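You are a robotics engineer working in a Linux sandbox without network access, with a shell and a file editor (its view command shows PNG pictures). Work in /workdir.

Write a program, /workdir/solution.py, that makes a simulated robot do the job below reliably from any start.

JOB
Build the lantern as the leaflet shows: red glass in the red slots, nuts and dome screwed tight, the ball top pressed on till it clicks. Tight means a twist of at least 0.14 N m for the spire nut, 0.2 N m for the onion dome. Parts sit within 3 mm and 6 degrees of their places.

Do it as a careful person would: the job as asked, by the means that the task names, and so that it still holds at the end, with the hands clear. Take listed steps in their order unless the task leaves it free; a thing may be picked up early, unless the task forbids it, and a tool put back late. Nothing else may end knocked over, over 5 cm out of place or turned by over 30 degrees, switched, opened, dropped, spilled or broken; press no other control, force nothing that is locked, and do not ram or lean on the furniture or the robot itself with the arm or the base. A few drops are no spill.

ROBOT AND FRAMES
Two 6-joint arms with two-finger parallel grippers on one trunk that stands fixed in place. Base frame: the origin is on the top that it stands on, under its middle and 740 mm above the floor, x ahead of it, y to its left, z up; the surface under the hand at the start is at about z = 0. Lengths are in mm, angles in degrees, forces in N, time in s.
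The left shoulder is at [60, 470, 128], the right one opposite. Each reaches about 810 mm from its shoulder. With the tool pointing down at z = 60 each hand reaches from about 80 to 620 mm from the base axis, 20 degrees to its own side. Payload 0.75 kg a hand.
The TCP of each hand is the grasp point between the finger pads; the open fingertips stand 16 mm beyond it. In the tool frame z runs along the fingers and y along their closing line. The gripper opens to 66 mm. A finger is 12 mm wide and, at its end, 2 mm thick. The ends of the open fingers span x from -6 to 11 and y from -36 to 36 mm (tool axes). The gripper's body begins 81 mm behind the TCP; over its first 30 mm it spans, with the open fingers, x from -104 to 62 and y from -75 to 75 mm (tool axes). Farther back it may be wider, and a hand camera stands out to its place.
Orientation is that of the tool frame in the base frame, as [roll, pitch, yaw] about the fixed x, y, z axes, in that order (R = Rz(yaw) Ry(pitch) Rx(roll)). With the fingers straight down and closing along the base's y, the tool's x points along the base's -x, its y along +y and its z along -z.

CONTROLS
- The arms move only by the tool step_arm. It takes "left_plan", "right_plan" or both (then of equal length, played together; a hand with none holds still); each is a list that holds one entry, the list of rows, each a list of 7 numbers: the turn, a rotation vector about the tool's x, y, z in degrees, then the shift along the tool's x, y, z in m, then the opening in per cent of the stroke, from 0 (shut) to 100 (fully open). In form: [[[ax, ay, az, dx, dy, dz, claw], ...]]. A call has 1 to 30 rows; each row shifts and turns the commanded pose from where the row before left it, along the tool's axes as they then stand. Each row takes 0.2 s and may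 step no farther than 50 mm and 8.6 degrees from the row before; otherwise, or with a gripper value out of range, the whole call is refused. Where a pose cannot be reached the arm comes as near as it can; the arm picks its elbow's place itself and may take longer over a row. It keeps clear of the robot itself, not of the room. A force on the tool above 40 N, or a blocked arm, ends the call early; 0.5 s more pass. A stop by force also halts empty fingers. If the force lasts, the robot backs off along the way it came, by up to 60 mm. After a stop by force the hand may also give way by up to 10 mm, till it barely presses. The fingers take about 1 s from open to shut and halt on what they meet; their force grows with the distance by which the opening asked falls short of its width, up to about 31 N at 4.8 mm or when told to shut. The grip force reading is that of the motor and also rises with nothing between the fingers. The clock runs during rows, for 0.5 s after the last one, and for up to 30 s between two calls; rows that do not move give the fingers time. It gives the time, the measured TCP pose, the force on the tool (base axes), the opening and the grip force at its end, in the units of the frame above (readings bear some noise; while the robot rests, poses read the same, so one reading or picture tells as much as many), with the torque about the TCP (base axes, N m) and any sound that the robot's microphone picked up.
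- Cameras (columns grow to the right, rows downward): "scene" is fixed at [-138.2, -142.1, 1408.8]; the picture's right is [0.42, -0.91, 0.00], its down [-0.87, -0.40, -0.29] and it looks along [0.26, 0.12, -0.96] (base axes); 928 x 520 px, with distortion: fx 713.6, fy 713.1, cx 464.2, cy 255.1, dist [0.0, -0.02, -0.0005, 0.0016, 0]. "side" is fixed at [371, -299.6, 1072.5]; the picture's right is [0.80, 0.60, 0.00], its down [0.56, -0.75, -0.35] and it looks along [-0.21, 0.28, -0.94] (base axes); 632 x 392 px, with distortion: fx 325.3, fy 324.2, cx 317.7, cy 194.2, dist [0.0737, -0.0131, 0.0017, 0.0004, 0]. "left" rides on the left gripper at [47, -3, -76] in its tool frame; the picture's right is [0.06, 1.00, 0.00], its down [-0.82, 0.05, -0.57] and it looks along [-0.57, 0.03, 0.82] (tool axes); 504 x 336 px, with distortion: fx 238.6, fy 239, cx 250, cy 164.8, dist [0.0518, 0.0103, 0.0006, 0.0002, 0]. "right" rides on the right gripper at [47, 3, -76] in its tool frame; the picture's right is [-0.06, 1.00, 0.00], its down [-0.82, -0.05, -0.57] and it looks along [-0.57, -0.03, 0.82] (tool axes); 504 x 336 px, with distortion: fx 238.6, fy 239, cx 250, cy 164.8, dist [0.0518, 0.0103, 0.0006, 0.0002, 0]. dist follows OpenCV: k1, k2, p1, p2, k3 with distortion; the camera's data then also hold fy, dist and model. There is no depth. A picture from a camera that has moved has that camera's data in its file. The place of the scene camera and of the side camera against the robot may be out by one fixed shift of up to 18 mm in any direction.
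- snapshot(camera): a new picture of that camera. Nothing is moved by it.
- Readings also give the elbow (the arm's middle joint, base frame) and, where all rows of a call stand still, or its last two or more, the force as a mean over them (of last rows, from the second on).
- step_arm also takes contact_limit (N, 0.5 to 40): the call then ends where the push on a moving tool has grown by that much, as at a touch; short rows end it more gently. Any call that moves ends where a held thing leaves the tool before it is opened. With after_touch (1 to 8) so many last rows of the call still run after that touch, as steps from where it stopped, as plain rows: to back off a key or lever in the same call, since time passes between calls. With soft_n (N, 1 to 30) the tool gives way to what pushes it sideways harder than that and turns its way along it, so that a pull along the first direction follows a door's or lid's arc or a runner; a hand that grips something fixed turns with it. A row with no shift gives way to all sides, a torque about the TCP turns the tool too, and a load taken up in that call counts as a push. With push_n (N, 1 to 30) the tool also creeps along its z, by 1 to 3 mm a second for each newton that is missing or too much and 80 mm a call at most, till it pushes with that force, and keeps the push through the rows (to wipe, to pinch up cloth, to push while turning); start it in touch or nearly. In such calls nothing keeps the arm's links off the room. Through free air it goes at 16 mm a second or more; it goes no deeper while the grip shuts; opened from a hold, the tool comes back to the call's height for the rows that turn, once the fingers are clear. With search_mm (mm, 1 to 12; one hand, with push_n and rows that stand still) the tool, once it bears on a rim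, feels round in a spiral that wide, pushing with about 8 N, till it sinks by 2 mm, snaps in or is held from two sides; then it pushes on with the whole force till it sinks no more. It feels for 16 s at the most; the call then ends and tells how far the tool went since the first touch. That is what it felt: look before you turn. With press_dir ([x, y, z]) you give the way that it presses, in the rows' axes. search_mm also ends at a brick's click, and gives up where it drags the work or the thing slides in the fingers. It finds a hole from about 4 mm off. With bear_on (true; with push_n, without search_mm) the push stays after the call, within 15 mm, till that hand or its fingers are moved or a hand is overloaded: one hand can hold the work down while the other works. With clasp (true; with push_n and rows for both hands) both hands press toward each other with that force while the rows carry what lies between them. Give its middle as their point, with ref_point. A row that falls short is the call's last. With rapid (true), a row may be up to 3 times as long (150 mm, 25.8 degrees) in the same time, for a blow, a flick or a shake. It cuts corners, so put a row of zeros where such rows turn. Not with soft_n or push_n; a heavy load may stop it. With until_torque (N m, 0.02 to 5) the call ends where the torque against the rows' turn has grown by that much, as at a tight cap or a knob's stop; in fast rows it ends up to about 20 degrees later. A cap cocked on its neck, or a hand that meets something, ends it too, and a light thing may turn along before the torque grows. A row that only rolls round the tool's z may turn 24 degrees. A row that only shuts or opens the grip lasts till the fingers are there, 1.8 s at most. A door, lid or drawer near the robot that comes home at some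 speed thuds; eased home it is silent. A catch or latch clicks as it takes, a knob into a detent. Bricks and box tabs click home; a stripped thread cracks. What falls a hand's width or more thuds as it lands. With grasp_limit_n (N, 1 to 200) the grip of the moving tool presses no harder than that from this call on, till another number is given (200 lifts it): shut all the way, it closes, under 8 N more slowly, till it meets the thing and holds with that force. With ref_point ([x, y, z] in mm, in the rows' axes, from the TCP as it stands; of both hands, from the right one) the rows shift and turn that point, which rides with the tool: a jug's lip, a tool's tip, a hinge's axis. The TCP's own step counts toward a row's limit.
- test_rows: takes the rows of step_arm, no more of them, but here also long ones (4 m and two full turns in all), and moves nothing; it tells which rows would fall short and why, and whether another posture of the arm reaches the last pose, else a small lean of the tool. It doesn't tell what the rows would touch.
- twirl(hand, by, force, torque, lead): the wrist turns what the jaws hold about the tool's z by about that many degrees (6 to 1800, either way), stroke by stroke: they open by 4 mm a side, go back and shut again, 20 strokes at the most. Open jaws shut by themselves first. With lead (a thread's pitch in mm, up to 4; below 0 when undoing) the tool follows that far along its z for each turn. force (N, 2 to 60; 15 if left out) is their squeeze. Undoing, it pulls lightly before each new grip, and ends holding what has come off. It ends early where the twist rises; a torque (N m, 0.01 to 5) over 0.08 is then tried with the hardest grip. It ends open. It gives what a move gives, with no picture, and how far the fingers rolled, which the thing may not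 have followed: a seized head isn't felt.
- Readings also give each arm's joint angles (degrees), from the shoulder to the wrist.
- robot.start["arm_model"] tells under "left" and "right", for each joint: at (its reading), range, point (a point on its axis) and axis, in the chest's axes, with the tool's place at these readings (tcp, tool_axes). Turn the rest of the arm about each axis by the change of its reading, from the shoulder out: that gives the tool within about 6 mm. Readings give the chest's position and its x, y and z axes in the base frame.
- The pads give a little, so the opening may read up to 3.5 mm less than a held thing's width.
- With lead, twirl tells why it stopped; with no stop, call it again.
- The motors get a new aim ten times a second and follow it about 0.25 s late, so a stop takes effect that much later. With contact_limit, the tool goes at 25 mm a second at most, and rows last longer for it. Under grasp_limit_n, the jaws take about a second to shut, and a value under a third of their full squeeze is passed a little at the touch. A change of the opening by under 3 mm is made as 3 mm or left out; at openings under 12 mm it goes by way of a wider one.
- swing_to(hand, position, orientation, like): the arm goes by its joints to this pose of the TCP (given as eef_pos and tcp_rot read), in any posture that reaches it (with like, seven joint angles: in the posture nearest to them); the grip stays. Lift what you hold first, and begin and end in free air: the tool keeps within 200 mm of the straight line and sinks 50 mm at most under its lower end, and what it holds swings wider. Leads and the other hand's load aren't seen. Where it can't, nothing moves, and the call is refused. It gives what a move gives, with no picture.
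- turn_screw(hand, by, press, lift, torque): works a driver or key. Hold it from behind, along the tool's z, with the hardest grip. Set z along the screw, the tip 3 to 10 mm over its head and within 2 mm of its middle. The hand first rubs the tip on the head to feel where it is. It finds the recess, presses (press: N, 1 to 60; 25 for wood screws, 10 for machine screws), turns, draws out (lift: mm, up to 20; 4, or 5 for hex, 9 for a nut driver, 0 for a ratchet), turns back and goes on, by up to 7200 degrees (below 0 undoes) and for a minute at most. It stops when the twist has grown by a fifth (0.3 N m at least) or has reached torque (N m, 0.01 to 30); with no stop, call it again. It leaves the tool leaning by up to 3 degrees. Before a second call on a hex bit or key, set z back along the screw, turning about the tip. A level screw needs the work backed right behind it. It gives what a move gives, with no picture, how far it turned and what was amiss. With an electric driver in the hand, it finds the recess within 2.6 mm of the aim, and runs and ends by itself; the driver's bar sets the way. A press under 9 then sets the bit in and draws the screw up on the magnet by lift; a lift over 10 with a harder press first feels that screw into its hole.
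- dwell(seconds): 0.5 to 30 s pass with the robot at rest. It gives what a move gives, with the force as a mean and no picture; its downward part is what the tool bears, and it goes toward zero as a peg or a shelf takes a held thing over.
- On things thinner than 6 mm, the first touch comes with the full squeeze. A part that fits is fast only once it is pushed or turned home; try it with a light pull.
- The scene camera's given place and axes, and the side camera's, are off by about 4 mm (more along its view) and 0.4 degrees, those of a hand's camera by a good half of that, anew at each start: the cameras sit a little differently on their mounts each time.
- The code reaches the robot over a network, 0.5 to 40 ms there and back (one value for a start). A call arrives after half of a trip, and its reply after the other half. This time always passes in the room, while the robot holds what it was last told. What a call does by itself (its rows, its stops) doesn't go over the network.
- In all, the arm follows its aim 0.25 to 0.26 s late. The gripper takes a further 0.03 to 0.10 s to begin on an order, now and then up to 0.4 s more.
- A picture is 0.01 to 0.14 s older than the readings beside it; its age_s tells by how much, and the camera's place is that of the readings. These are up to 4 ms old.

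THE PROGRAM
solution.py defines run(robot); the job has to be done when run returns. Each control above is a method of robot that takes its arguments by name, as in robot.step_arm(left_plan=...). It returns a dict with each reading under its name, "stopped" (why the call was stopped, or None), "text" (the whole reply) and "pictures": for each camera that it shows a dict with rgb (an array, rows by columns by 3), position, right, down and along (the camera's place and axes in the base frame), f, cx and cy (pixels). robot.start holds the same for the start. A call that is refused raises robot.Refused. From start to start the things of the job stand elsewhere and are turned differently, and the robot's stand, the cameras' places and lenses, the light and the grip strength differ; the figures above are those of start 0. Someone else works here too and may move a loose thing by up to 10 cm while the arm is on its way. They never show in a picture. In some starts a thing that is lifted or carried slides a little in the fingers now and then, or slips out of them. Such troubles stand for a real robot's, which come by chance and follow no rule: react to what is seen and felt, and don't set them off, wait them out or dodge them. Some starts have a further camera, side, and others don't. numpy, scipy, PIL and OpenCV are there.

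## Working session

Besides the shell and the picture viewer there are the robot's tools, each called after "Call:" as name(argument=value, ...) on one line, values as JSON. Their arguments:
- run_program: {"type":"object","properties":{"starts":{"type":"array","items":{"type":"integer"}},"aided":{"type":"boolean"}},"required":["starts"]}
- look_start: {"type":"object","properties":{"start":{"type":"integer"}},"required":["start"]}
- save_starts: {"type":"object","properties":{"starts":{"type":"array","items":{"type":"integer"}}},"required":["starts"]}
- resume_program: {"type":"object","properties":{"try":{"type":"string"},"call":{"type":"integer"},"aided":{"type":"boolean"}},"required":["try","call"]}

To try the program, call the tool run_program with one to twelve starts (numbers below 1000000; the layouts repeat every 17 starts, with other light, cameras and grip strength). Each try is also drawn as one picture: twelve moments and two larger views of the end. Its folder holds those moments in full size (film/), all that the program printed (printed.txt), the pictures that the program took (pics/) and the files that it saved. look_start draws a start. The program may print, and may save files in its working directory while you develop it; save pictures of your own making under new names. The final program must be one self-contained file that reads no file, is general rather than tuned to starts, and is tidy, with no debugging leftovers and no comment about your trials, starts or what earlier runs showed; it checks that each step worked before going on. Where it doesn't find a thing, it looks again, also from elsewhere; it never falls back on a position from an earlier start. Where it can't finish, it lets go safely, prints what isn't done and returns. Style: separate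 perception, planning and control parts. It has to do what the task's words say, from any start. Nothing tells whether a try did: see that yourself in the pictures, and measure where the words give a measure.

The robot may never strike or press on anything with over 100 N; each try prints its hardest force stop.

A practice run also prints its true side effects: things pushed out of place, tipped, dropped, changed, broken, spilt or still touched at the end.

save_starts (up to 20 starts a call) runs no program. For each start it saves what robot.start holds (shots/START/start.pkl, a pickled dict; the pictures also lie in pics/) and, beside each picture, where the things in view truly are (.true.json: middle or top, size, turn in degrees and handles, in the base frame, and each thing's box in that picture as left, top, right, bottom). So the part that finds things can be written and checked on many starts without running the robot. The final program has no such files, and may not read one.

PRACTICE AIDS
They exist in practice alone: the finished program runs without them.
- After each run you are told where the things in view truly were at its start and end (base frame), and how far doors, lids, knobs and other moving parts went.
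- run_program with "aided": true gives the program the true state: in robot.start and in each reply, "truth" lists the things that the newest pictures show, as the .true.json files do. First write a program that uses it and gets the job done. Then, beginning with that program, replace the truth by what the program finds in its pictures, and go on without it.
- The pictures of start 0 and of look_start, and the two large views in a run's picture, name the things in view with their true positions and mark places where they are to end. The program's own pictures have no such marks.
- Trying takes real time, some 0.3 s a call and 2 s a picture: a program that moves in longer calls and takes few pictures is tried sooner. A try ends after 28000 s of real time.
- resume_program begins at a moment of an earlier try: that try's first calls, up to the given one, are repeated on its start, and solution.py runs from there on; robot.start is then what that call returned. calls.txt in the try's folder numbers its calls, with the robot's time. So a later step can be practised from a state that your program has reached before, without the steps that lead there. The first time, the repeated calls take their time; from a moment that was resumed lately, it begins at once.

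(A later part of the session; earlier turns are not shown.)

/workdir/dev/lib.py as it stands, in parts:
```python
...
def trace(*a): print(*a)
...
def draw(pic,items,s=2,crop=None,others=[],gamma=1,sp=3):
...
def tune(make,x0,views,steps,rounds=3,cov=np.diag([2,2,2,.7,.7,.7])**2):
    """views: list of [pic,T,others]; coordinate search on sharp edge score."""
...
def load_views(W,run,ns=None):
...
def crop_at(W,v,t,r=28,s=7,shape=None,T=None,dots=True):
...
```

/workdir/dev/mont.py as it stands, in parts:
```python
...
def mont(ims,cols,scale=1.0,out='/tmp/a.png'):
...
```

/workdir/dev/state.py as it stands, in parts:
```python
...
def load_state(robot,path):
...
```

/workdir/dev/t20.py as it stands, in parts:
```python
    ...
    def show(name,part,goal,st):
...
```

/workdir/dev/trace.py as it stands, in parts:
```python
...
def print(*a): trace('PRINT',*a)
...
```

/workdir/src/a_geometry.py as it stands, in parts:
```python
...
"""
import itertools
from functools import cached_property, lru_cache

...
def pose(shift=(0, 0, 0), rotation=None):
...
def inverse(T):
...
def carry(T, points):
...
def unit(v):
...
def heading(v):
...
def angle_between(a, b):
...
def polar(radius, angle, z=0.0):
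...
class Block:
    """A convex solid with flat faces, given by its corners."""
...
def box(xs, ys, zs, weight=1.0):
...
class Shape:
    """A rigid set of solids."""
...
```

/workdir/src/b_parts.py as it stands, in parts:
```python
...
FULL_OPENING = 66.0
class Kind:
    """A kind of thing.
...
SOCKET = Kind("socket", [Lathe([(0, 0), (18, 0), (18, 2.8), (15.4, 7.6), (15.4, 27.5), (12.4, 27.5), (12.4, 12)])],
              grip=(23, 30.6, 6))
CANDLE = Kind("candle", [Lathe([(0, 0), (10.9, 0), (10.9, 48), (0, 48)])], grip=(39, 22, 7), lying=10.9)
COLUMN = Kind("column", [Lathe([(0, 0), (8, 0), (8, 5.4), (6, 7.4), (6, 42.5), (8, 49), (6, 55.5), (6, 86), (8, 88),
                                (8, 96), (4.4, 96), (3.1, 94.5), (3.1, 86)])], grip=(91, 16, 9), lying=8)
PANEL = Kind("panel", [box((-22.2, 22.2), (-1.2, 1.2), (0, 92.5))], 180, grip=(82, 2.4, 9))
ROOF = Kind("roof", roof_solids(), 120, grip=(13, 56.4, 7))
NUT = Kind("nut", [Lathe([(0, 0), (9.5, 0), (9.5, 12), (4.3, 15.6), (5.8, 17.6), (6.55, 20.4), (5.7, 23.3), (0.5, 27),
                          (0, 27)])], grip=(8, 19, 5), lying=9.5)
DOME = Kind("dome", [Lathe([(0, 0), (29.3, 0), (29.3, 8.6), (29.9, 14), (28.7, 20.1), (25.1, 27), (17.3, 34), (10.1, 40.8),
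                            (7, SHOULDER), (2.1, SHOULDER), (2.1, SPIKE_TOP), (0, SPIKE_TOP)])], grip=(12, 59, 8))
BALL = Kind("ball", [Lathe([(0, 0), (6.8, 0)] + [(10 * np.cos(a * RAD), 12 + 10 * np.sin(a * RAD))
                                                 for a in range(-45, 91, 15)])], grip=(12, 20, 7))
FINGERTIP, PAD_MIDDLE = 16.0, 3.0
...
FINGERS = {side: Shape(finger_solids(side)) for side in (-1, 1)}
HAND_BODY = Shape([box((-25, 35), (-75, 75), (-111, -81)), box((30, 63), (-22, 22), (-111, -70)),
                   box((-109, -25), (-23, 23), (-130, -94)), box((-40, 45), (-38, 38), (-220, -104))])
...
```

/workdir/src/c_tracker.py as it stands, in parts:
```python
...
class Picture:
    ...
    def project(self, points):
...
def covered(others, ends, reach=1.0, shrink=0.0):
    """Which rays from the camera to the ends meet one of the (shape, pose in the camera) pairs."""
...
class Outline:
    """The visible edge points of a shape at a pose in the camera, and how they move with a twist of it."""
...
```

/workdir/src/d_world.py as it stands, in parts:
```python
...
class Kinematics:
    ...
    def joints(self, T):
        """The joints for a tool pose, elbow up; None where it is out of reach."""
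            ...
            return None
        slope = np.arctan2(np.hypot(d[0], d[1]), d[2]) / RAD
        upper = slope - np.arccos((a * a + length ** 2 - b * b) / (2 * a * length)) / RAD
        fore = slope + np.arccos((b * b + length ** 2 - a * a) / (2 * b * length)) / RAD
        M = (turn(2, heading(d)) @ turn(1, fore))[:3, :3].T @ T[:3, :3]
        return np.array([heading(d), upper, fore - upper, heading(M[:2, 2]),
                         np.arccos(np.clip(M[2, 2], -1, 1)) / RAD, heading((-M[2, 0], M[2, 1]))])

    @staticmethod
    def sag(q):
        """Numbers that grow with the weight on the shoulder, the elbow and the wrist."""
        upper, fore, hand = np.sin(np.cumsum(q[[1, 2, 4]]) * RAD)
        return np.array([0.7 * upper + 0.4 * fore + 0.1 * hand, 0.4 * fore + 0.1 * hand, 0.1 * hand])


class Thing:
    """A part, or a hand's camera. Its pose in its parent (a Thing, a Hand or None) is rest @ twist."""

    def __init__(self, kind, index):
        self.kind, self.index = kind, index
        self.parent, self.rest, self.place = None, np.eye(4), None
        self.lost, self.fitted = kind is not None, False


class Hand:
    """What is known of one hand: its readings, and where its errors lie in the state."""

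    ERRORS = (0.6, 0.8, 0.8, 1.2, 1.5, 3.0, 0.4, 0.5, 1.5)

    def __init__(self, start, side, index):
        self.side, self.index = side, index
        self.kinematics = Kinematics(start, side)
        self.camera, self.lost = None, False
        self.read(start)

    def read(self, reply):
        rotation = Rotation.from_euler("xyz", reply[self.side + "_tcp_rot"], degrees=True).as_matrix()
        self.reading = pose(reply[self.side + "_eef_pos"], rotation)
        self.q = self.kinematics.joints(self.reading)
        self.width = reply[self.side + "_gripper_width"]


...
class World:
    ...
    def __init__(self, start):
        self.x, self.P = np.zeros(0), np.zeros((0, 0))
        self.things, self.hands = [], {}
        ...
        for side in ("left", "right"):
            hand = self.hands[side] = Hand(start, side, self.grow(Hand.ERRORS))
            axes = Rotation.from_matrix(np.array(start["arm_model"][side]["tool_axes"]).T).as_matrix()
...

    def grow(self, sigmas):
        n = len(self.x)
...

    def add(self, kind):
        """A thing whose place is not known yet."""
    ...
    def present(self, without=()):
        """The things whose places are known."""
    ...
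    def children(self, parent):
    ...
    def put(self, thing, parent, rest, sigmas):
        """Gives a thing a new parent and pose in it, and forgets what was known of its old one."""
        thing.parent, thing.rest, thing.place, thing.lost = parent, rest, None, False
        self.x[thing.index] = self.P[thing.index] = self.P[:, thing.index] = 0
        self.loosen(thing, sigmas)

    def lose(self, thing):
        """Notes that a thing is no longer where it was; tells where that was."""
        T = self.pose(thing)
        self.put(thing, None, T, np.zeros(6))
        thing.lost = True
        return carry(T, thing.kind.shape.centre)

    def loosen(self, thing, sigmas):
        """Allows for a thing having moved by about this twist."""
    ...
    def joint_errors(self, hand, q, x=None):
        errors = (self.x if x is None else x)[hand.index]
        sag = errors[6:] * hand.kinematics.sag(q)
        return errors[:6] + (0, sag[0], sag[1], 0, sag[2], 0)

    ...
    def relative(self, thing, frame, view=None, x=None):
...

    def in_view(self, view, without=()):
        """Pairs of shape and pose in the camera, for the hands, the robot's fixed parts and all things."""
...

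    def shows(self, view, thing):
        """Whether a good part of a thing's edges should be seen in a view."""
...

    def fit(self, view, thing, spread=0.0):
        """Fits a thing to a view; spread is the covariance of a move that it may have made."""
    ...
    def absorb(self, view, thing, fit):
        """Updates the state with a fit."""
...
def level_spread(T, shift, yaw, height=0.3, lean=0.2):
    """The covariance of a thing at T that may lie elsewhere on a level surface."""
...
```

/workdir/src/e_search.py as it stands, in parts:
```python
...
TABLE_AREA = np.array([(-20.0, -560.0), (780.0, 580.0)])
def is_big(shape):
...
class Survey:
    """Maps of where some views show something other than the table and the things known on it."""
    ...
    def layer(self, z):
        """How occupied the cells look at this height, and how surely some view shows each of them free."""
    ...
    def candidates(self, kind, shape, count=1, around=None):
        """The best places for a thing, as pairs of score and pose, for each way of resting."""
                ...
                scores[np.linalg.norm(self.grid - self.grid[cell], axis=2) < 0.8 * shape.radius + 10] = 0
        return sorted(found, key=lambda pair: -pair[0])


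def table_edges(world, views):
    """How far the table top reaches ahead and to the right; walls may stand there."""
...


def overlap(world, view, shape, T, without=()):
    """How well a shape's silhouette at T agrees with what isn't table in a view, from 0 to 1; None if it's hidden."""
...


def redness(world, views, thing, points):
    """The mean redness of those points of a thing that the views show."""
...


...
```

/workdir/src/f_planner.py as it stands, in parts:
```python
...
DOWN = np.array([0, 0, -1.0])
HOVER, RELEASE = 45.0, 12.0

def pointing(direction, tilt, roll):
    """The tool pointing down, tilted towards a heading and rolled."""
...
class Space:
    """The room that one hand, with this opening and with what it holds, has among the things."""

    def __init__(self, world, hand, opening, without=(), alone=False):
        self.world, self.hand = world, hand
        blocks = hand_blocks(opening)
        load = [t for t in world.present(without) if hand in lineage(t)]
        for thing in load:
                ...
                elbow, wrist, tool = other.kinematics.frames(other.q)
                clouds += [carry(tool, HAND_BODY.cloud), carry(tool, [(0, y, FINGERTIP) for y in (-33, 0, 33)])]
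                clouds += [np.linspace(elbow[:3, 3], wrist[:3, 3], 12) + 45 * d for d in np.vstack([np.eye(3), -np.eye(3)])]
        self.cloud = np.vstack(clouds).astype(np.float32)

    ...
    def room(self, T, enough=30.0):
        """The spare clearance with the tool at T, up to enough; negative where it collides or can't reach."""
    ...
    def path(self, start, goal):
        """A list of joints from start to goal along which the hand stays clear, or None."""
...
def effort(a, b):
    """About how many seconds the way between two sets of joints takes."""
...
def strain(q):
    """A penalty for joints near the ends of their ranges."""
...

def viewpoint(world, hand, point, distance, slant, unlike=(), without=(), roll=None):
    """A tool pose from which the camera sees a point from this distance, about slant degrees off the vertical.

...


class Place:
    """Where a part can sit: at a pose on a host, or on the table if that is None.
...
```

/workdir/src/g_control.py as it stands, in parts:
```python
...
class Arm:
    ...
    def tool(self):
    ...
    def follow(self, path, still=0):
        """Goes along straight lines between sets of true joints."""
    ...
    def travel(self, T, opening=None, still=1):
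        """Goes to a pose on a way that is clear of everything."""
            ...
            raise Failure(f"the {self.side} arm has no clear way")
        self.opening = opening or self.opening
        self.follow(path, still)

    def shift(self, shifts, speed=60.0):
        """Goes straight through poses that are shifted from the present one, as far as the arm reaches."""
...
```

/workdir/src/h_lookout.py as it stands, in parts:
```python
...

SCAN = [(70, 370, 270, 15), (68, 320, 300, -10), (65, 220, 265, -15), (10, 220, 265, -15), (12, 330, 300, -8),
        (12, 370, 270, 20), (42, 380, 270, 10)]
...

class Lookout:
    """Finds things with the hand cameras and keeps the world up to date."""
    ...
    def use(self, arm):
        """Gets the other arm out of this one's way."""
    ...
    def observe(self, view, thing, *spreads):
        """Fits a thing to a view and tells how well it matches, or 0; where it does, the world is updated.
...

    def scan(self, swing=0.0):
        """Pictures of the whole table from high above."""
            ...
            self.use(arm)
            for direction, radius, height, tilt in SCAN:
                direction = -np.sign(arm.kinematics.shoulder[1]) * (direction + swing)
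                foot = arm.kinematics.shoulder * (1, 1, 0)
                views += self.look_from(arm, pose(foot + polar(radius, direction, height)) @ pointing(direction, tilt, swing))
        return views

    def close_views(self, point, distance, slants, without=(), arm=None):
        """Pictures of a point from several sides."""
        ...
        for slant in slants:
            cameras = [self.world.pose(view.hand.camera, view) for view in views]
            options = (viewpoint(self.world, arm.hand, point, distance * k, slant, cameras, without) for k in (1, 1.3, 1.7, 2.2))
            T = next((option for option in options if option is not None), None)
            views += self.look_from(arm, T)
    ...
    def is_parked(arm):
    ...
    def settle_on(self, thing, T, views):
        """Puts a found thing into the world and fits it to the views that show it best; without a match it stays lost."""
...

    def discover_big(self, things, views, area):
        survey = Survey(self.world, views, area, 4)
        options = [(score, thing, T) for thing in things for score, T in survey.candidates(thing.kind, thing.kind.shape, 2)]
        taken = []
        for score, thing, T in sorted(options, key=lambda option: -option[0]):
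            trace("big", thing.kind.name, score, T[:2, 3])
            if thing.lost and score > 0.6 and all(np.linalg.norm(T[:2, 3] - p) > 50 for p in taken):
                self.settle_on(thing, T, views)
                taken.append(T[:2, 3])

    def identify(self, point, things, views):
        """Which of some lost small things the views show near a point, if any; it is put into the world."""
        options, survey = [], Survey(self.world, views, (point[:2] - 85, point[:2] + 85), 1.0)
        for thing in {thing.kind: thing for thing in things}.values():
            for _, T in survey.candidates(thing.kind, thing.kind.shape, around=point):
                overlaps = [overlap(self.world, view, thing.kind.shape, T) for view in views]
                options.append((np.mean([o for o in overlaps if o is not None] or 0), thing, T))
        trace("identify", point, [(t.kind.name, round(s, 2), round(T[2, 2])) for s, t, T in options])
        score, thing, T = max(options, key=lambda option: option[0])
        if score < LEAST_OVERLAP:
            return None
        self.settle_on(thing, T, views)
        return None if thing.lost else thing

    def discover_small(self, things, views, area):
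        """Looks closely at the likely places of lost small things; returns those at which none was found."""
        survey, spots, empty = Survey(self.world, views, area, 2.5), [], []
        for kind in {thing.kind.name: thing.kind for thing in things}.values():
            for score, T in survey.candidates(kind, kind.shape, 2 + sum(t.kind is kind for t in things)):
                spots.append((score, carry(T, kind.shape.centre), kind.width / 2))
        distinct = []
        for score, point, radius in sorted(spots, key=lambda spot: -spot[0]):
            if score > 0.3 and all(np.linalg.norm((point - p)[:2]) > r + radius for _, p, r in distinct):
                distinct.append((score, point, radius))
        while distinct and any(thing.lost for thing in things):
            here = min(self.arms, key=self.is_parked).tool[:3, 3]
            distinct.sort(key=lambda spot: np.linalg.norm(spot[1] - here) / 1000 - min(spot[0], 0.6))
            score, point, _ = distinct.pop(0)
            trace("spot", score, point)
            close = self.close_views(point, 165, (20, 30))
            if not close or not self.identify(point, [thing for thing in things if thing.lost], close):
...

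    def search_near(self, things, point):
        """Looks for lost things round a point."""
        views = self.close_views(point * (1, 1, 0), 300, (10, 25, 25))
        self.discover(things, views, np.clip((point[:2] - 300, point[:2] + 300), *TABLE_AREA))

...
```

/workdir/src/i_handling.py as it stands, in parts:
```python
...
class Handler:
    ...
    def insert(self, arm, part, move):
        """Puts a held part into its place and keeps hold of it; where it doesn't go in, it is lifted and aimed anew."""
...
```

View /tmp/a.png

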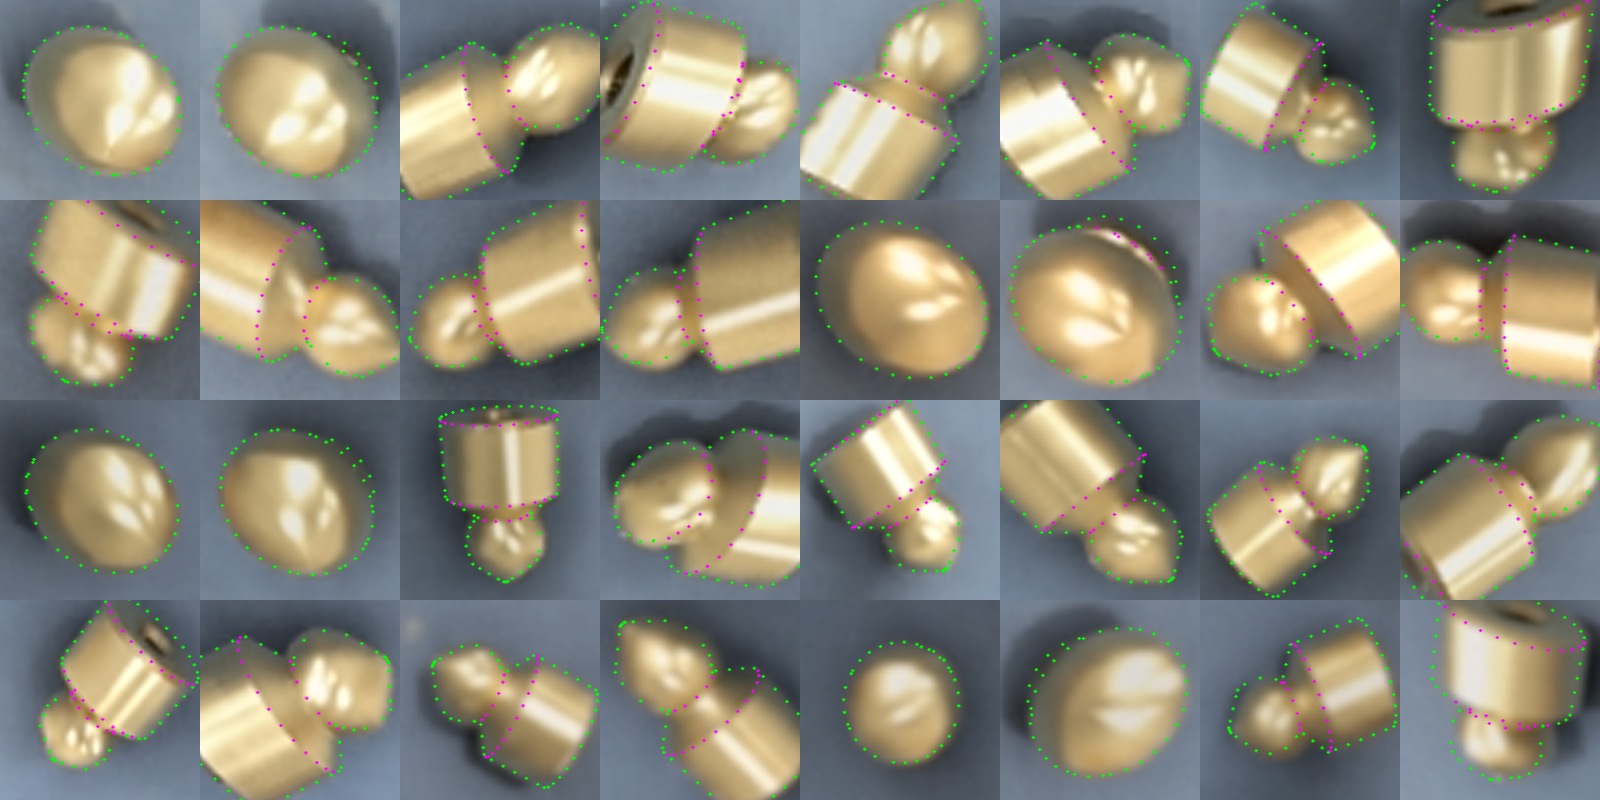

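```bash
cd /workdir && export OMP_NUM_THREADS=1 OPENBLAS_NUM_THREADS=1; cat > /tmp/t.py <<'E'
import sys,re; sys.path.insert(0,'/workdir/dev')
exec(open('/workdir/dev/lib.py').read())
c=[]
for s in (19,21):
    run=f'018_start{s}'
    L,_=load_state(None,f'/workdir/runs/{run}/state_found.pkl'); W=L.world
    V=load_views(W,run,range(0,420))
    for t in W.things:
        if t.kind is PANEL:
            for v in V.values():
                T=W.relative(t,v.hand.camera,v); eye=inverse(T)[:3,3]-(0,0,50); d=np.linalg.norm(eye)
                if abs(eye[1])/d>.5 and d<230 and len(Outline(v.picture,PANEL.shape,T,W.in_view(v,[t])).local)>70: c.append((d/abs(eye[1])*d,W,v,t))
c.sort(key=lambda e:e[0]); ims=[]; data=[]
for k,(_,W,v,t) in enumerate(c[:16]):
    f=W.fit(v,t,np.diag([1,1,1,.5,.5,.5])**2); print(v.n,round(f.match,2),end='; '); data.append([v.picture,f.T,W.in_view(v,[t])])
    if k<6: ims.append(crop_at(W,v,t,66,4,T=f.T))
mont(ims,3)
def make(w,h,c,b,t): return Shape([Block([(sx*x,y,z) for sx in(-1,1) for y in(-t,t) for x,z in((w-b,0),(w,b),(w,h-c),(w-c,h))])])
tune(make,dict(w=22.2,h=93.5,c=2,b=2,t=1.2),data,dict(w=.4,h=.8,c=1,t=.3),3,np.diag([.7,.7,.7,.3,.3,.3])**2)
E
python3 /tmp/t.py
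```

```text
113 0.87; {'w': 22.6, 'h': 92.7, 'c': 1.99, 'b': 2.0, 't': 1.23} 0.957
{'w': 22.54, 'h': 93.27, 'c': 2.01, 'b': 2.0, 't': 1.22} 0.97
{'w': 22.56, 'h': 93.2, 'c': 2.02, 'b': 2.0, 't': 1.28} 0.963
```

View /tmp/a.png

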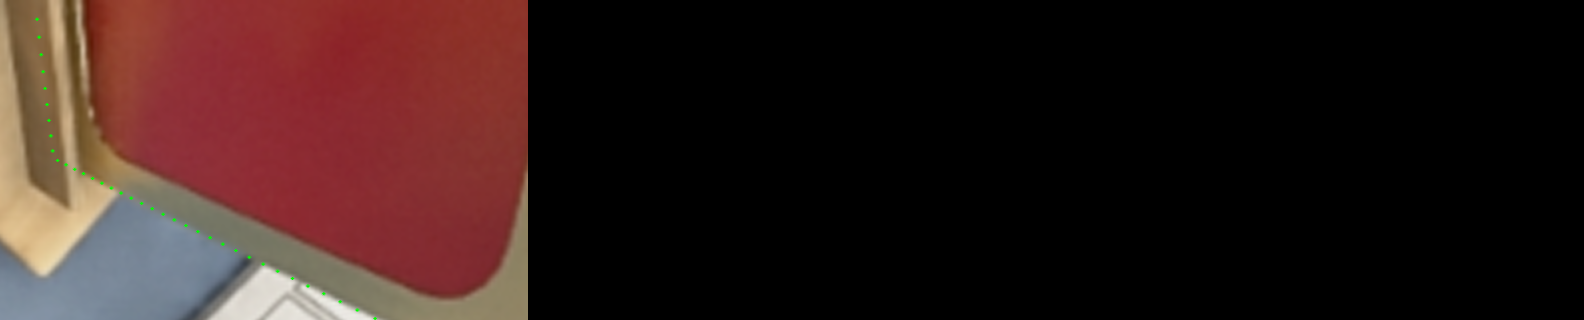

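```bash
cd /workdir && export OMP_NUM_THREADS=1 OPENBLAS_NUM_THREADS=1; cat > /tmp/t.py <<'E'
import sys,re; sys.path.insert(0,'/workdir/dev')
exec(open('/workdir/dev/lib.py').read())
c=[]
for s,st,rng in ((24,'done7',range(140,320)),(21,'done7',range(160,800))):
    run=f'018_start{s}'
    L,_=load_state(None,f'/workdir/runs/{run}/state_{st}.pkl'); W=L.world
    V=load_views(W,run,rng)
    for t in W.things:
        if t.kind is PANEL:
            for v in V.values():
                T=W.relative(t,v.hand.camera,v); eye=inverse(T)[:3,3]-(0,0,50); d=np.linalg.norm(eye)
                if abs(eye[1])/d>.35 and d<300:
                    o=Outline(v.picture,PANEL.shape,T,W.in_view(v,[t]))
                    if len(o.local)>60 and (o.local[:,2]>85).sum()>10: c.append((d/abs(eye[1])*d,W,v,t))
c.sort(key=lambda e:e[0]); ims=[]; data=[]; print(len(c))
for k,(_,W,v,t) in enumerate(c[:20]):
    f=W.fit(v,t,np.diag([1,1,1,.5,.5,.5])**2); print(v.n,round(f.match,2),end='; '); data.append([v.picture,f.T,W.in_view(v,[t])])
    if k<8:
        p=v.picture.project(carry(f.T,[(0,0,80)]))[0]; ims.append(draw(v.picture,[(PANEL.shape,f.T)],4,(p[0]-50,p[1]-50,p[0]+50,p[1]+50),gamma=.8,sp=6))
mont(ims,4)
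def make(w,h,c,b,t): return Shape([Block([(sx*x,y,z) for sx in(-1,1) for y in(-t,t) for x,z in((w-b,0),(w,b),(w,h-c),(w-c,h))])])
tune(make,dict(w=22.2,h=93.5,c=2,b=2,t=1.2),data,dict(w=.4,h=.8,c=1,t=.3),3,np.diag([.7,.7,.7,.3,.3,.3])**2)
E
python3 /tmp/t.py
```

```text
2
200 0.67; 245 0.75; {'w': 22.19, 'h': 92.7, 'c': 2.65, 'b': 2.0, 't': 0.9} 0.75
{'w': 22.13, 'h': 92.31, 'c': 2.88, 'b': 2.0, 't': 0.69} 0.77
{'w': 21.93, 'h': 92.23, 'c': 2.76, 'b': 2.0, 't': 0.54} 0.775
```

View /tmp/a.png

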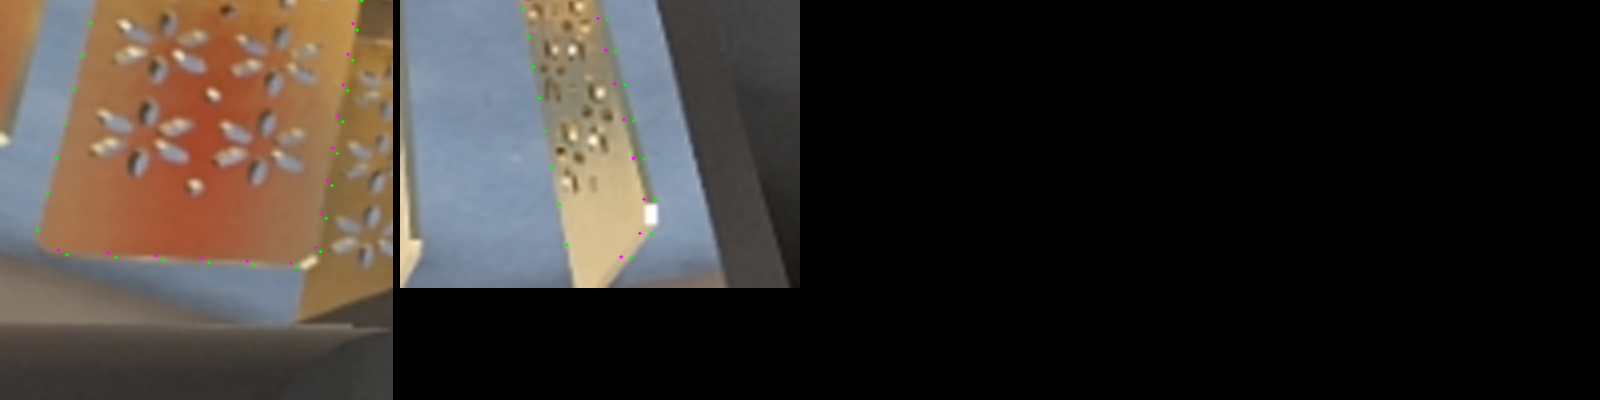

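```bash
cd /workdir && grep -h -B1 -A6 -E "held .* 1\.[0-9]0 " runs/01[0-8]*/printed.txt | grep -E "held|sink [0-9]" | cut -c1-130 | awk '{ if ($3=="sink") { if (last!="sink") print "      -> reached", $6; } else print; last=$3 }' | head -90
```

```text
[303 531s] held 0.77 1.40 [-0.4  -0.57 -0.01 -0.23  0.05 -0.01] spread 0.63
[306 534s] held 0.66 1.40 [-0.32 -0.26 -0.    0.01 -0.01 -0.12] spread 1.34
      -> reached 4.12
[327 562s] held 0.80 1.40 [-0.49 -0.45  0.16 -0.16  0.17  0.13] spread 0.61
[330 564s] held 0.72 1.40 [ 0.06 -0.6   0.18 -0.23 -0.17  0.12] spread 1.29
[355 595s] held 0.80 1.40 [-0.58 -0.56 -0.97 -0.21 -0.03  0.09] spread 0.61
[358 598s] held 0.78 1.40 [-0.51 -0.55 -0.71 -0.19 -0.07  0.06] spread 1.35
      -> reached 4.27
[379 625s] held 0.75 1.60 [ 3.87  1.38 -0.17  1.   -2.48 -0.01] spread 1.30
[382 627s] held 0.81 1.70 [ 3.21  2.71 -0.67  2.06 -2.24 -0.06] spread 2.39
      -> reached 11.89
[390 635s] held 0.76 1.60 [ 8.69  2.66  0.74  1.96 -5.74  0.04] spread 2.05
      -> reached 12.50
[399 643s] held 0.67 1.60 [13.03  2.45  2.02  1.76 -8.76  0.07] spread 1.95
      -> reached 13.04
[407 650s] held 0.67 1.60 [11.47  2.85  3.22  1.98 -8.2   0.01] spread 1.93
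[419 662s] held 0.62 1.60 [ 9.51  3.15  3.82  2.16 -7.11 -0.03] spread 1.91
[432 677s] held 0.78 1.80 [ 16.77   3.18   4.65   2.29 -11.52   0.04] spread 3.45
[449 707s] held 0.61 1.60 [ 0.01  0.27 -0.37 -0.02 -0.47 -0.27] spread 0.92
[452 710s] held 0.74 1.60 [ 0.54  0.44 -0.39  0.05 -0.84 -0.24] spread 1.59
      -> reached 2.09
[474 742s] held 0.84 1.60 [-0.14 -0.47  0.19 -0.21  0.07  0.04] spread 0.92
[477 745s] held 0.61 1.60 [ 1.11 -0.54 -0.29 -0.24 -0.75  0.11] spread 1.49
      -> reached 3.40
[504 782s] held 0.77 1.60 [ 3.39  1.28 -0.54  0.93 -2.15  0.08] spread 1.32
[507 784s] held 0.75 1.70 [ 4.04  1.59 -0.74  1.24 -2.62  0.03] spread 1.60
[519 796s] held 0.62 1.60 [ 5.3   1.79  0.34  1.33 -3.81 -0.04] spread 1.73
      -> reached 13.04
[527 803s] held 0.62 1.60 [ 6.62  1.55  0.98  1.15 -4.7  -0.05] spread 1.82
[539 815s] held 0.61 1.60 [ 5.52  1.78  2.54  1.28 -4.02 -0.06] spread 1.87
[553 831s] held 0.49 1.70 [ 6.93  1.72  1.45  1.31 -4.18 -0.05] spread 2.05
```

```bash
cd /workdir && cat > dev/ed.py <<'E'
def sub(f,a,b):
    f='/workdir/'+f; s=open(f).read(); assert s.count(a)==1,(f,a,s.count(a)); open(f,'w').write(s.replace(a,b))
def between(f,a,b,new):
    f='/workdir/'+f; s=open(f).read(); assert s.count(a)==1,(f,a,s.count(a)); i=s.index(a); j=s.index(b,i+1) if b else len(s); open(f,'w').write(s[:i]+new+s[j:])
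E
python3 - <<'E'
import sys; sys.path.insert(0,'/workdir/dev')
from ed import *
sub('src/b_parts.py','''PANEL = Kind("panel", [box((-22.2, 22.2), (-1.2, 1.2), (0, 92.5))], 180, grip=(82, 2.4, 9))''',
'''PANEL = Kind("panel", [Block([(side * x, y, z) for side in (-1, 1) for y in (-1.2, 1.2)
                              for x, z in ((20.3, 0), (22.3, 2), (22.3, 92), (20.3, 94))])], 180, grip=(83, 2.4, 9))''')
sub('src/b_parts.py','grip=(91, 16, 9)','grip=(91, 16, 7)')
# local errors
sub('src/d_world.py','''    """What is known of one hand: its readings, and where its errors lie in the state."""

    ERRORS = (0.6, 0.8, 0.8, 1.2, 1.5, 3.0, 0.4, 0.5, 1.5)
''','''    """What is known of one hand: its readings, and where its errors lie in the state.

    The errors are the joints' offsets, their sag under weight, and what is left over in the present posture.
    """

    OFFSETS, SAGS, LEFT_OVER = (0.6, 0.8, 0.8, 1.2, 1.5, 3.0), (0.4, 0.5, 1.5), (0.04, 0.05, 0.05, 0.08, 0.08, 0.08)
''')
sub('src/d_world.py',"self.grow(Hand.ERRORS)","self.grow(Hand.OFFSETS + Hand.SAGS + Hand.LEFT_OVER)")
sub('src/d_world.py','''        self.x[thing.index] = self.P[thing.index] = self.P[:, thing.index] = 0
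        self.loosen(thing, sigmas)
''','''        self.x[thing.index] = self.P[thing.index] = self.P[:, thing.index] = 0
        self.loosen(thing, sigmas)

    def change_posture(self, hand):
        """Forgets those errors of an arm that held only where it was."""
        index = hand.index[-6:]
        self.x[index] = self.P[index] = self.P[:, index] = 0
        self.P[index, index] = np.square(Hand.LEFT_OVER)
''')
sub('src/d_world.py','''        sag = errors[6:] * hand.kinematics.sag(q)
        return errors[:6] + (0, sag[0], sag[1], 0, sag[2], 0)''','''        sag = errors[6:9] * hand.kinematics.sag(q)
        return errors[:6] + (0, sag[0], sag[1], 0, sag[2], 0) + errors[9:]''')
sub('src/g_control.py','''        self.opening = opening or self.opening
        self.follow(path, still)''','''        self.opening = opening or self.opening
        if effort(path[0], goal) > 0.5:
            self.world.change_posture(self.hand)
        self.follow(path, still)''')
# search
sub('src/e_search.py','''def table_edges(world, views):''','''    def patches(self):
        """The middles of the small occupied patches, each with a score for how well it stands alone."""
        occupied, free = self.layer(8.0)
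        mask = cv2.morphologyEx((occupied > 0.5).astype(np.uint8), cv2.MORPH_OPEN, np.ones((3, 3)))
        count, labels = cv2.connectedComponents(mask)
        found = []
        for patch in (labels == k for k in range(1, count)):
            size = patch.sum() * self.cell ** 2
            if 70 < size < 9000:
                gap = cv2.distanceTransform((~patch).astype(np.uint8), cv2.DIST_L2, 5) * self.cell
                alone = np.where(mask, 0, free)[(gap > 3) & (gap < 12)].mean()
                found.append((occupied[patch].mean() * alone * min(size / 150, 1), np.r_[self.grid[patch].mean(axis=0), 10]))
        return found


def table_edges(world, views):''')
sub('src/e_search.py','''        return sorted(found, key=lambda pair: -pair[0])


    def patches''','''        return sorted(found, key=lambda pair: -pair[0])

    def patches''')
sub('src/e_search.py','''def overlap(world,''','''def within_walls(world, area):
    return np.clip(area, (TABLE_AREA[0, 0], world.right_wall + 15), (world.far_wall - 15, TABLE_AREA[1, 1]))


def overlap(world,''')
sub('src/e_search.py','''def redness(world,''','''def likeness(world, views, thing, T):
    """How well a lost thing, fitted near T, explains the views: its overlap plus the match of its edges; and its pose."""
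    x, P = world.x.copy(), world.P.copy()
    overlaps, matches, before = [], [], thing.rest
    world.put(thing, None, T, level_spread(T, 2, 10))
    for view in views:
        fit = world.fit(view, thing)
        if fit:
            world.absorb(view, thing, fit)
        overlaps.append(overlap(world, view, thing.kind.shape, world.pose(thing), [thing]))
        matches.append(fit.match if fit else 0)
    T = world.pose(thing)
    world.x, world.P, thing.rest, thing.lost = x, P, before, True
    return np.mean([o + match for o, match in zip(overlaps, matches) if o is not None] or 0), T


def redness(world,''')
# planner
sub('src/f_planner.py','''    """The room that one hand, with this opening and with what it holds, has among the things."""

    def __init__(self, world, hand, opening, without=(), alone=False):''','''    """The room that one hand, with this opening and with what it holds, has among the things.

    The other hand is left out of account with alone; with a sweep, it is free to go down by that much.
    """

    def __init__(self, world, hand, opening, without=(), alone=False, sweep=0.0):''')
sub('src/f_planner.py','''                clouds += [carry(tool, HAND_BODY.cloud), carry(tool, [(0, y, FINGERTIP) for y in (-33, 0, 33)])]
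                clouds += [np.linspace(elbow[:3, 3], wrist[:3, 3], 12) + 45 * d for d in np.vstack([np.eye(3), -np.eye(3)])]
''','''                parts = [carry(tool, HAND_BODY.cloud)]
                parts += [carry(tool, shape.cloud + (0, side * other.width / 2, 0)) for side, shape in FINGERS.items()]
                parts += [np.linspace(elbow[:3, 3], wrist[:3, 3], 12) + 45 * d for d in np.vstack([np.eye(3), -np.eye(3)])]
                clouds += [np.vstack(parts)[::2] + depth * DOWN for depth in np.linspace(0, sweep, 1 + int(sweep / 25))]
''')
between('src/f_planner.py','def viewpoint(','class Place:','''def viewpoint(space, point, distance, slant, unlike=(), without=(), roll=None):
    """A tool pose from which the camera sees a point from this distance, about slant degrees off the vertical.

    Directions that differ from those from the points in unlike are preferred. With a roll, the point is in the middle.
    """
    world, hand = space.world, space.hand
    sights = [(-0.35, 0)] if roll is not None else [(-0.33, 0), (-0.25, -0.5), (-0.25, 0.5)]
    rolls = [roll] if roll is not None else [hand.q[5], *range(-150, 151, 50)]
    leans = [(0, 0), *itertools.product(range(0, 360, 45), (15, 30, 45))]
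    outward, options = heading(point - hand.kinematics.shoulder), []
    for (direction, tilt), angle, sight in itertools.product(leans, rolls, sights):
        T = pointing(outward + direction, tilt, angle + direction)
        ray = T[:3, :3] @ unit(np.array([*sight, 1]))
        T[:3, 3] = point - distance * ray - T[:3, :3] @ hand.camera.rest[:3, 3]
        q = space.joints(T) if carry(T, space.corners)[:, 2].min() > OVER_LOOSE_PARTS else None
        if q is not None:
            similar = sum(max(0, 1 - angle_between(ray, point - other) / 45) for other in unlike)
            options.append((effort(hand.q, q) / 2 + 2 * strain(q) + abs(angle_between(ray, DOWN) - slant) / 12 + 4 * similar, T))
    others = world.solids(without=without, but=hand)
    probes = point + np.vstack([np.zeros(3), 12 * np.eye(3), -12 * np.eye(3)[:2]])
    best, least = None, np.inf
    for cost, T in sorted(options, key=lambda option: option[0])[:200]:
        if cost < least and space.room(T, 16) >= 15:
            back = inverse(T @ hand.camera.rest)
            cost += 12 * covered([(shape, back @ at) for shape, at in others], carry(back, probes), 0.95).mean()
            best, least = (T, cost) if cost < least else (best, least)
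    return best


''')
sub('src/f_planner.py',"HOVER, RELEASE = 45.0, 12.0","HOVER, RELEASE, OVER_LOOSE_PARTS = 45.0, 12.0, 62.0")
between('src/d_world.py','    def in_view(','    def shows(','''    def solids(self, view=None, without=(), but=None):
        """Pairs of shape and pose for the robot's fixed parts, all things, and the hands but one."""
        pairs = self.fixtures + [(t.kind.shape, self.pose(t, view)) for t in self.present(without)]
        for hand in self.hands.values():
            if hand is not but:
                pairs += self.fingers(hand, view) + [(HAND_BODY, self.pose(hand, view))]
        return pairs

    def fingers(self, hand, view=None):
        width = view.widths[hand] if view else hand.width
        return [(shape, self.pose(hand, view) @ pose((0, side * width / 2, 0))) for side, shape in FINGERS.items()]

    def in_view(self, view, without=()):
        """Pairs of shape and pose in the camera, for all that a view may show."""
        back = inverse(self.pose(view.hand.camera, view))
        return [(shape, back @ T) for shape, T in self.fingers(view.hand, view) + self.solids(view, without, view.hand)]

''')
# lookout
between('src/h_lookout.py','SCAN = [','class Lookout','''SCAN = [(70, 370, 270, 15, 0), (68, 320, 300, -10, 0), (62, 255, 265, -20, 0), (10, 220, 265, -15, 0),
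        (12, 330, 300, -8, 0), (12, 370, 270, 20, 0), (42, 380, 270, 10, 0), (62, 330, 260, 12, 150)]
LEAST_MATCH, LEAST_LIKENESS = 0.26, 1.08


''')
sub('src/h_lookout.py','''            for direction, radius, height, tilt in SCAN:
                direction = -np.sign(arm.kinematics.shoulder[1]) * (direction + swing)
                foot = arm.kinematics.shoulder * (1, 1, 0)
                views += self.look_from(arm, pose(foot + polar(radius, direction, height)) @ pointing(direction, tilt, swing))
''','''            foot, inward = arm.kinematics.shoulder * (1, 1, 0), -np.sign(arm.kinematics.shoulder[1])
            for direction, radius, height, tilt, roll in SCAN:
                direction, roll = inward * (direction + swing), inward * (roll + swing)
                views += self.look_from(arm, pose(foot + polar(radius, direction, height)) @ pointing(direction, tilt, roll))
''')
between('src/h_lookout.py','    def close_views(','    @staticmethod\n    def is_parked','''    def eyes(self, views):
        return [self.world.pose(view.hand.camera, view)[:3, 3] for view in views]

    def close_views(self, point, distance, slants, without=()):
        """Pictures of a point from several sides."""
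        views = []
        nearest = sorted(self.arms, key=lambda a: np.linalg.norm(a.kinematics.shoulder - point) + 80 * self.is_parked(a))
        arm = self.use(next(a for a in nearest if not self.world.children(a.hand)))
        space = Space(self.world, arm.hand, FULL_OPENING)
        for slant in slants:
            options = (viewpoint(space, point, distance * k, slant, self.eyes(views), without) for k in (1, 1.3, 1.7, 2.2))
            views += self.look_from(arm, next((T for T in options if T is not None), None))
        return views

    def post_watcher(self, holder, point, sweep, unlike):
        """Brings the other arm to where it sees a point under the holder from the side; returns it, or None."""
        arm = next(arm for arm in self.arms if arm is not holder)
        space = Space(self.world, arm.hand, FULL_OPENING, sweep=sweep)
        for distance in (175, 215, 270, 340):
            T = viewpoint(space, point, distance, 52, unlike, self.world.children(holder.hand))
            if T is not None and self.go(arm, T):
                return arm
        return None

''')
between('src/h_lookout.py','    @staticmethod\n    def look_from','    def scan(','''    @staticmethod
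    def go(arm, T):
        """Brings an empty hand to a pose; tells whether it got there."""
        try:
            arm.travel(T, FULL_OPENING)
        except Failure as failure:
            print(f"Trouble: {failure}.")
            return False
        return True

    def look_from(self, arm, T):
        """A list with the view from a tool pose, or an empty one where the arm doesn't get there."""
        return [arm.view()] if T is not None and self.go(arm, T) else []

''')
sub('src/h_lookout.py','''            cameras = [self.world.pose(view.hand.camera, view) for view in views]
            T = viewpoint(self.world, arm.hand, centre, distance, slant, cameras, [base], way * roll)
''','''            space = Space(self.world, arm.hand, FULL_OPENING)
            T = viewpoint(space, centre, distance, slant, self.eyes(views), [base], way * roll)
''')
between('src/h_lookout.py','    def discover_big(','    def search_near(','''    def discover_big(self, things, views, area):
        """Finds lost big things, the plainest first, so that no two are taken for one."""
        things = list(things)
        while things:
            survey = Survey(self.world, views, area, 4)
            score, T, thing = max(((*survey.candidates(t.kind, t.kind.shape)[0], t) for t in things), key=lambda c: c[0])
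            trace("big", thing.kind.name, score, T[:2, 3])
            if score > 0.55:
                self.settle_on(thing, T, views)
            things.remove(thing)

    def identify(self, point, things, views):
        """Which of some lost small things the views show near a point, if any; it is put into the world."""
        options, survey = [], Survey(self.world, views, (point[:2] - 85, point[:2] + 85), 1.0)
        for kind in {SOCKET, CANDLE, NUT, DOME, BALL, *(thing.kind for thing in things)}:
            for _, T in survey.candidates(kind, kind.shape, around=point):
                if any((overlap(self.world, view, kind.shape, T) or 0) > 0.5 for view in views):
                    options.append((*likeness(self.world, views, kind, T), kind))
        trace("identify", point, [(k.name, round(s, 2), round(T[2, 2])) for s, T, k in sorted(options, key=lambda o: -o[0])[:3]])
        score, T, kind = max(options, key=lambda option: option[0], default=(0, None, None))
        thing = next((thing for thing in things if thing.kind is kind), None)
        if thing and score > LEAST_LIKENESS:
            self.world.put(thing, None, T, level_spread(T, 1, 4))
            for view in views:
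                self.observe(view, thing)
            return thing
        return None

    def discover_small(self, things, views, area):
        """Looks closely at the patches that may be lost small things; returns those at which none was found."""
        patches, empty = [patch for patch in Survey(self.world, views, area, 2.5).patches() if patch[0] > 0.25], []
        trace("patches", [(round(float(s), 2), *p[:2].round()) for s, p in patches])
        while patches and any(thing.lost for thing in things):
            here = min(self.arms, key=self.is_parked).tool[:3, 3]
            patches.sort(key=lambda patch: np.linalg.norm(patch[1] - here) / 2000 - min(patch[0], 0.6))
            score, point = patches.pop(0)
            close = self.close_views(point, 165, (20, 42))
            if not close or not self.identify(point, [thing for thing in things if thing.lost], close):
                empty.append(point)
        return empty

    def discover(self, things, views, area=TABLE_AREA):
        area = within_walls(self.world, area)
        self.discover_big([thing for thing in things if thing.lost and is_big(thing.kind.shape)], views, area)
        small = [thing for thing in things if thing.lost and not is_big(thing.kind.shape)]
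        return self.discover_small(small, views, area) if small else []

''')
sub('src/h_lookout.py',"self.discover(things, views, np.clip((point[:2] - 300, point[:2] + 300), *TABLE_AREA))","self.discover(things, views, (point[:2] - 300, point[:2] + 300))")
between('src/e_search.py','def likeness(','def redness(','''def likeness(world, views, kind, T):
    """How well a thing, fitted near T, explains the views: its overlap plus the match of its edges; and its pose."""
    trial, scores = world.copy(), []
    thing = trial.add(kind)
    trial.put(thing, None, T, level_spread(T, 2, 10))
    for view in views:
        fit = trial.fit(view, thing)
        if fit:
            trial.absorb(view, thing, fit)
        share = overlap(trial, view, kind.shape, trial.pose(thing), [thing])
        scores += [] if share is None else [share + (fit.match if fit else 0)]
    return np.mean(scores or 0), trial.pose(thing)


''')
sub('src/d_world.py','''    def grow(self, sigmas):''','''    def copy(self):
        """A world to try out further things in."""
        trial = copy.copy(self)
        trial.x, trial.P, trial.things = self.x.copy(), self.P.copy(), list(self.things)
        return trial

    def grow(self, sigmas):''')
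sub('src/a_geometry.py',"import itertools\n","import copy\nimport itertools\n")
E
grep -n "viewpoint\|close_views" src/*.py
```

```text
src/f_planner.py:134:def viewpoint(space, point, distance, slant, unlike=(), without=(), roll=None):
src/h_lookout.py:78:    def close_views(self, point, distance, slants, without=()):
src/h_lookout.py:85:            options = (viewpoint(space, point, distance * k, slant, self.eyes(views), without) for k in (1, 1.3, 1.7, 2.2))
src/h_lookout.py:94:            T = viewpoint(space, point, distance, 52, unlike, self.world.children(holder.hand))
src/h_lookout.py:138:            T = viewpoint(space, centre, distance, slant, self.eyes(views), [base], way * roll)
src/h_lookout.py:217:            close = self.close_views(point, 165, (20, 42))
src/h_lookout.py:230:        views = self.close_views(point * (1, 1, 0), 300, (10, 25, 25))
src/h_lookout.py:249:        views = self.close_views(carry(self.world.pose(thing), thing.kind.shape.centre), 150 + thing.kind.shape.radius,
```

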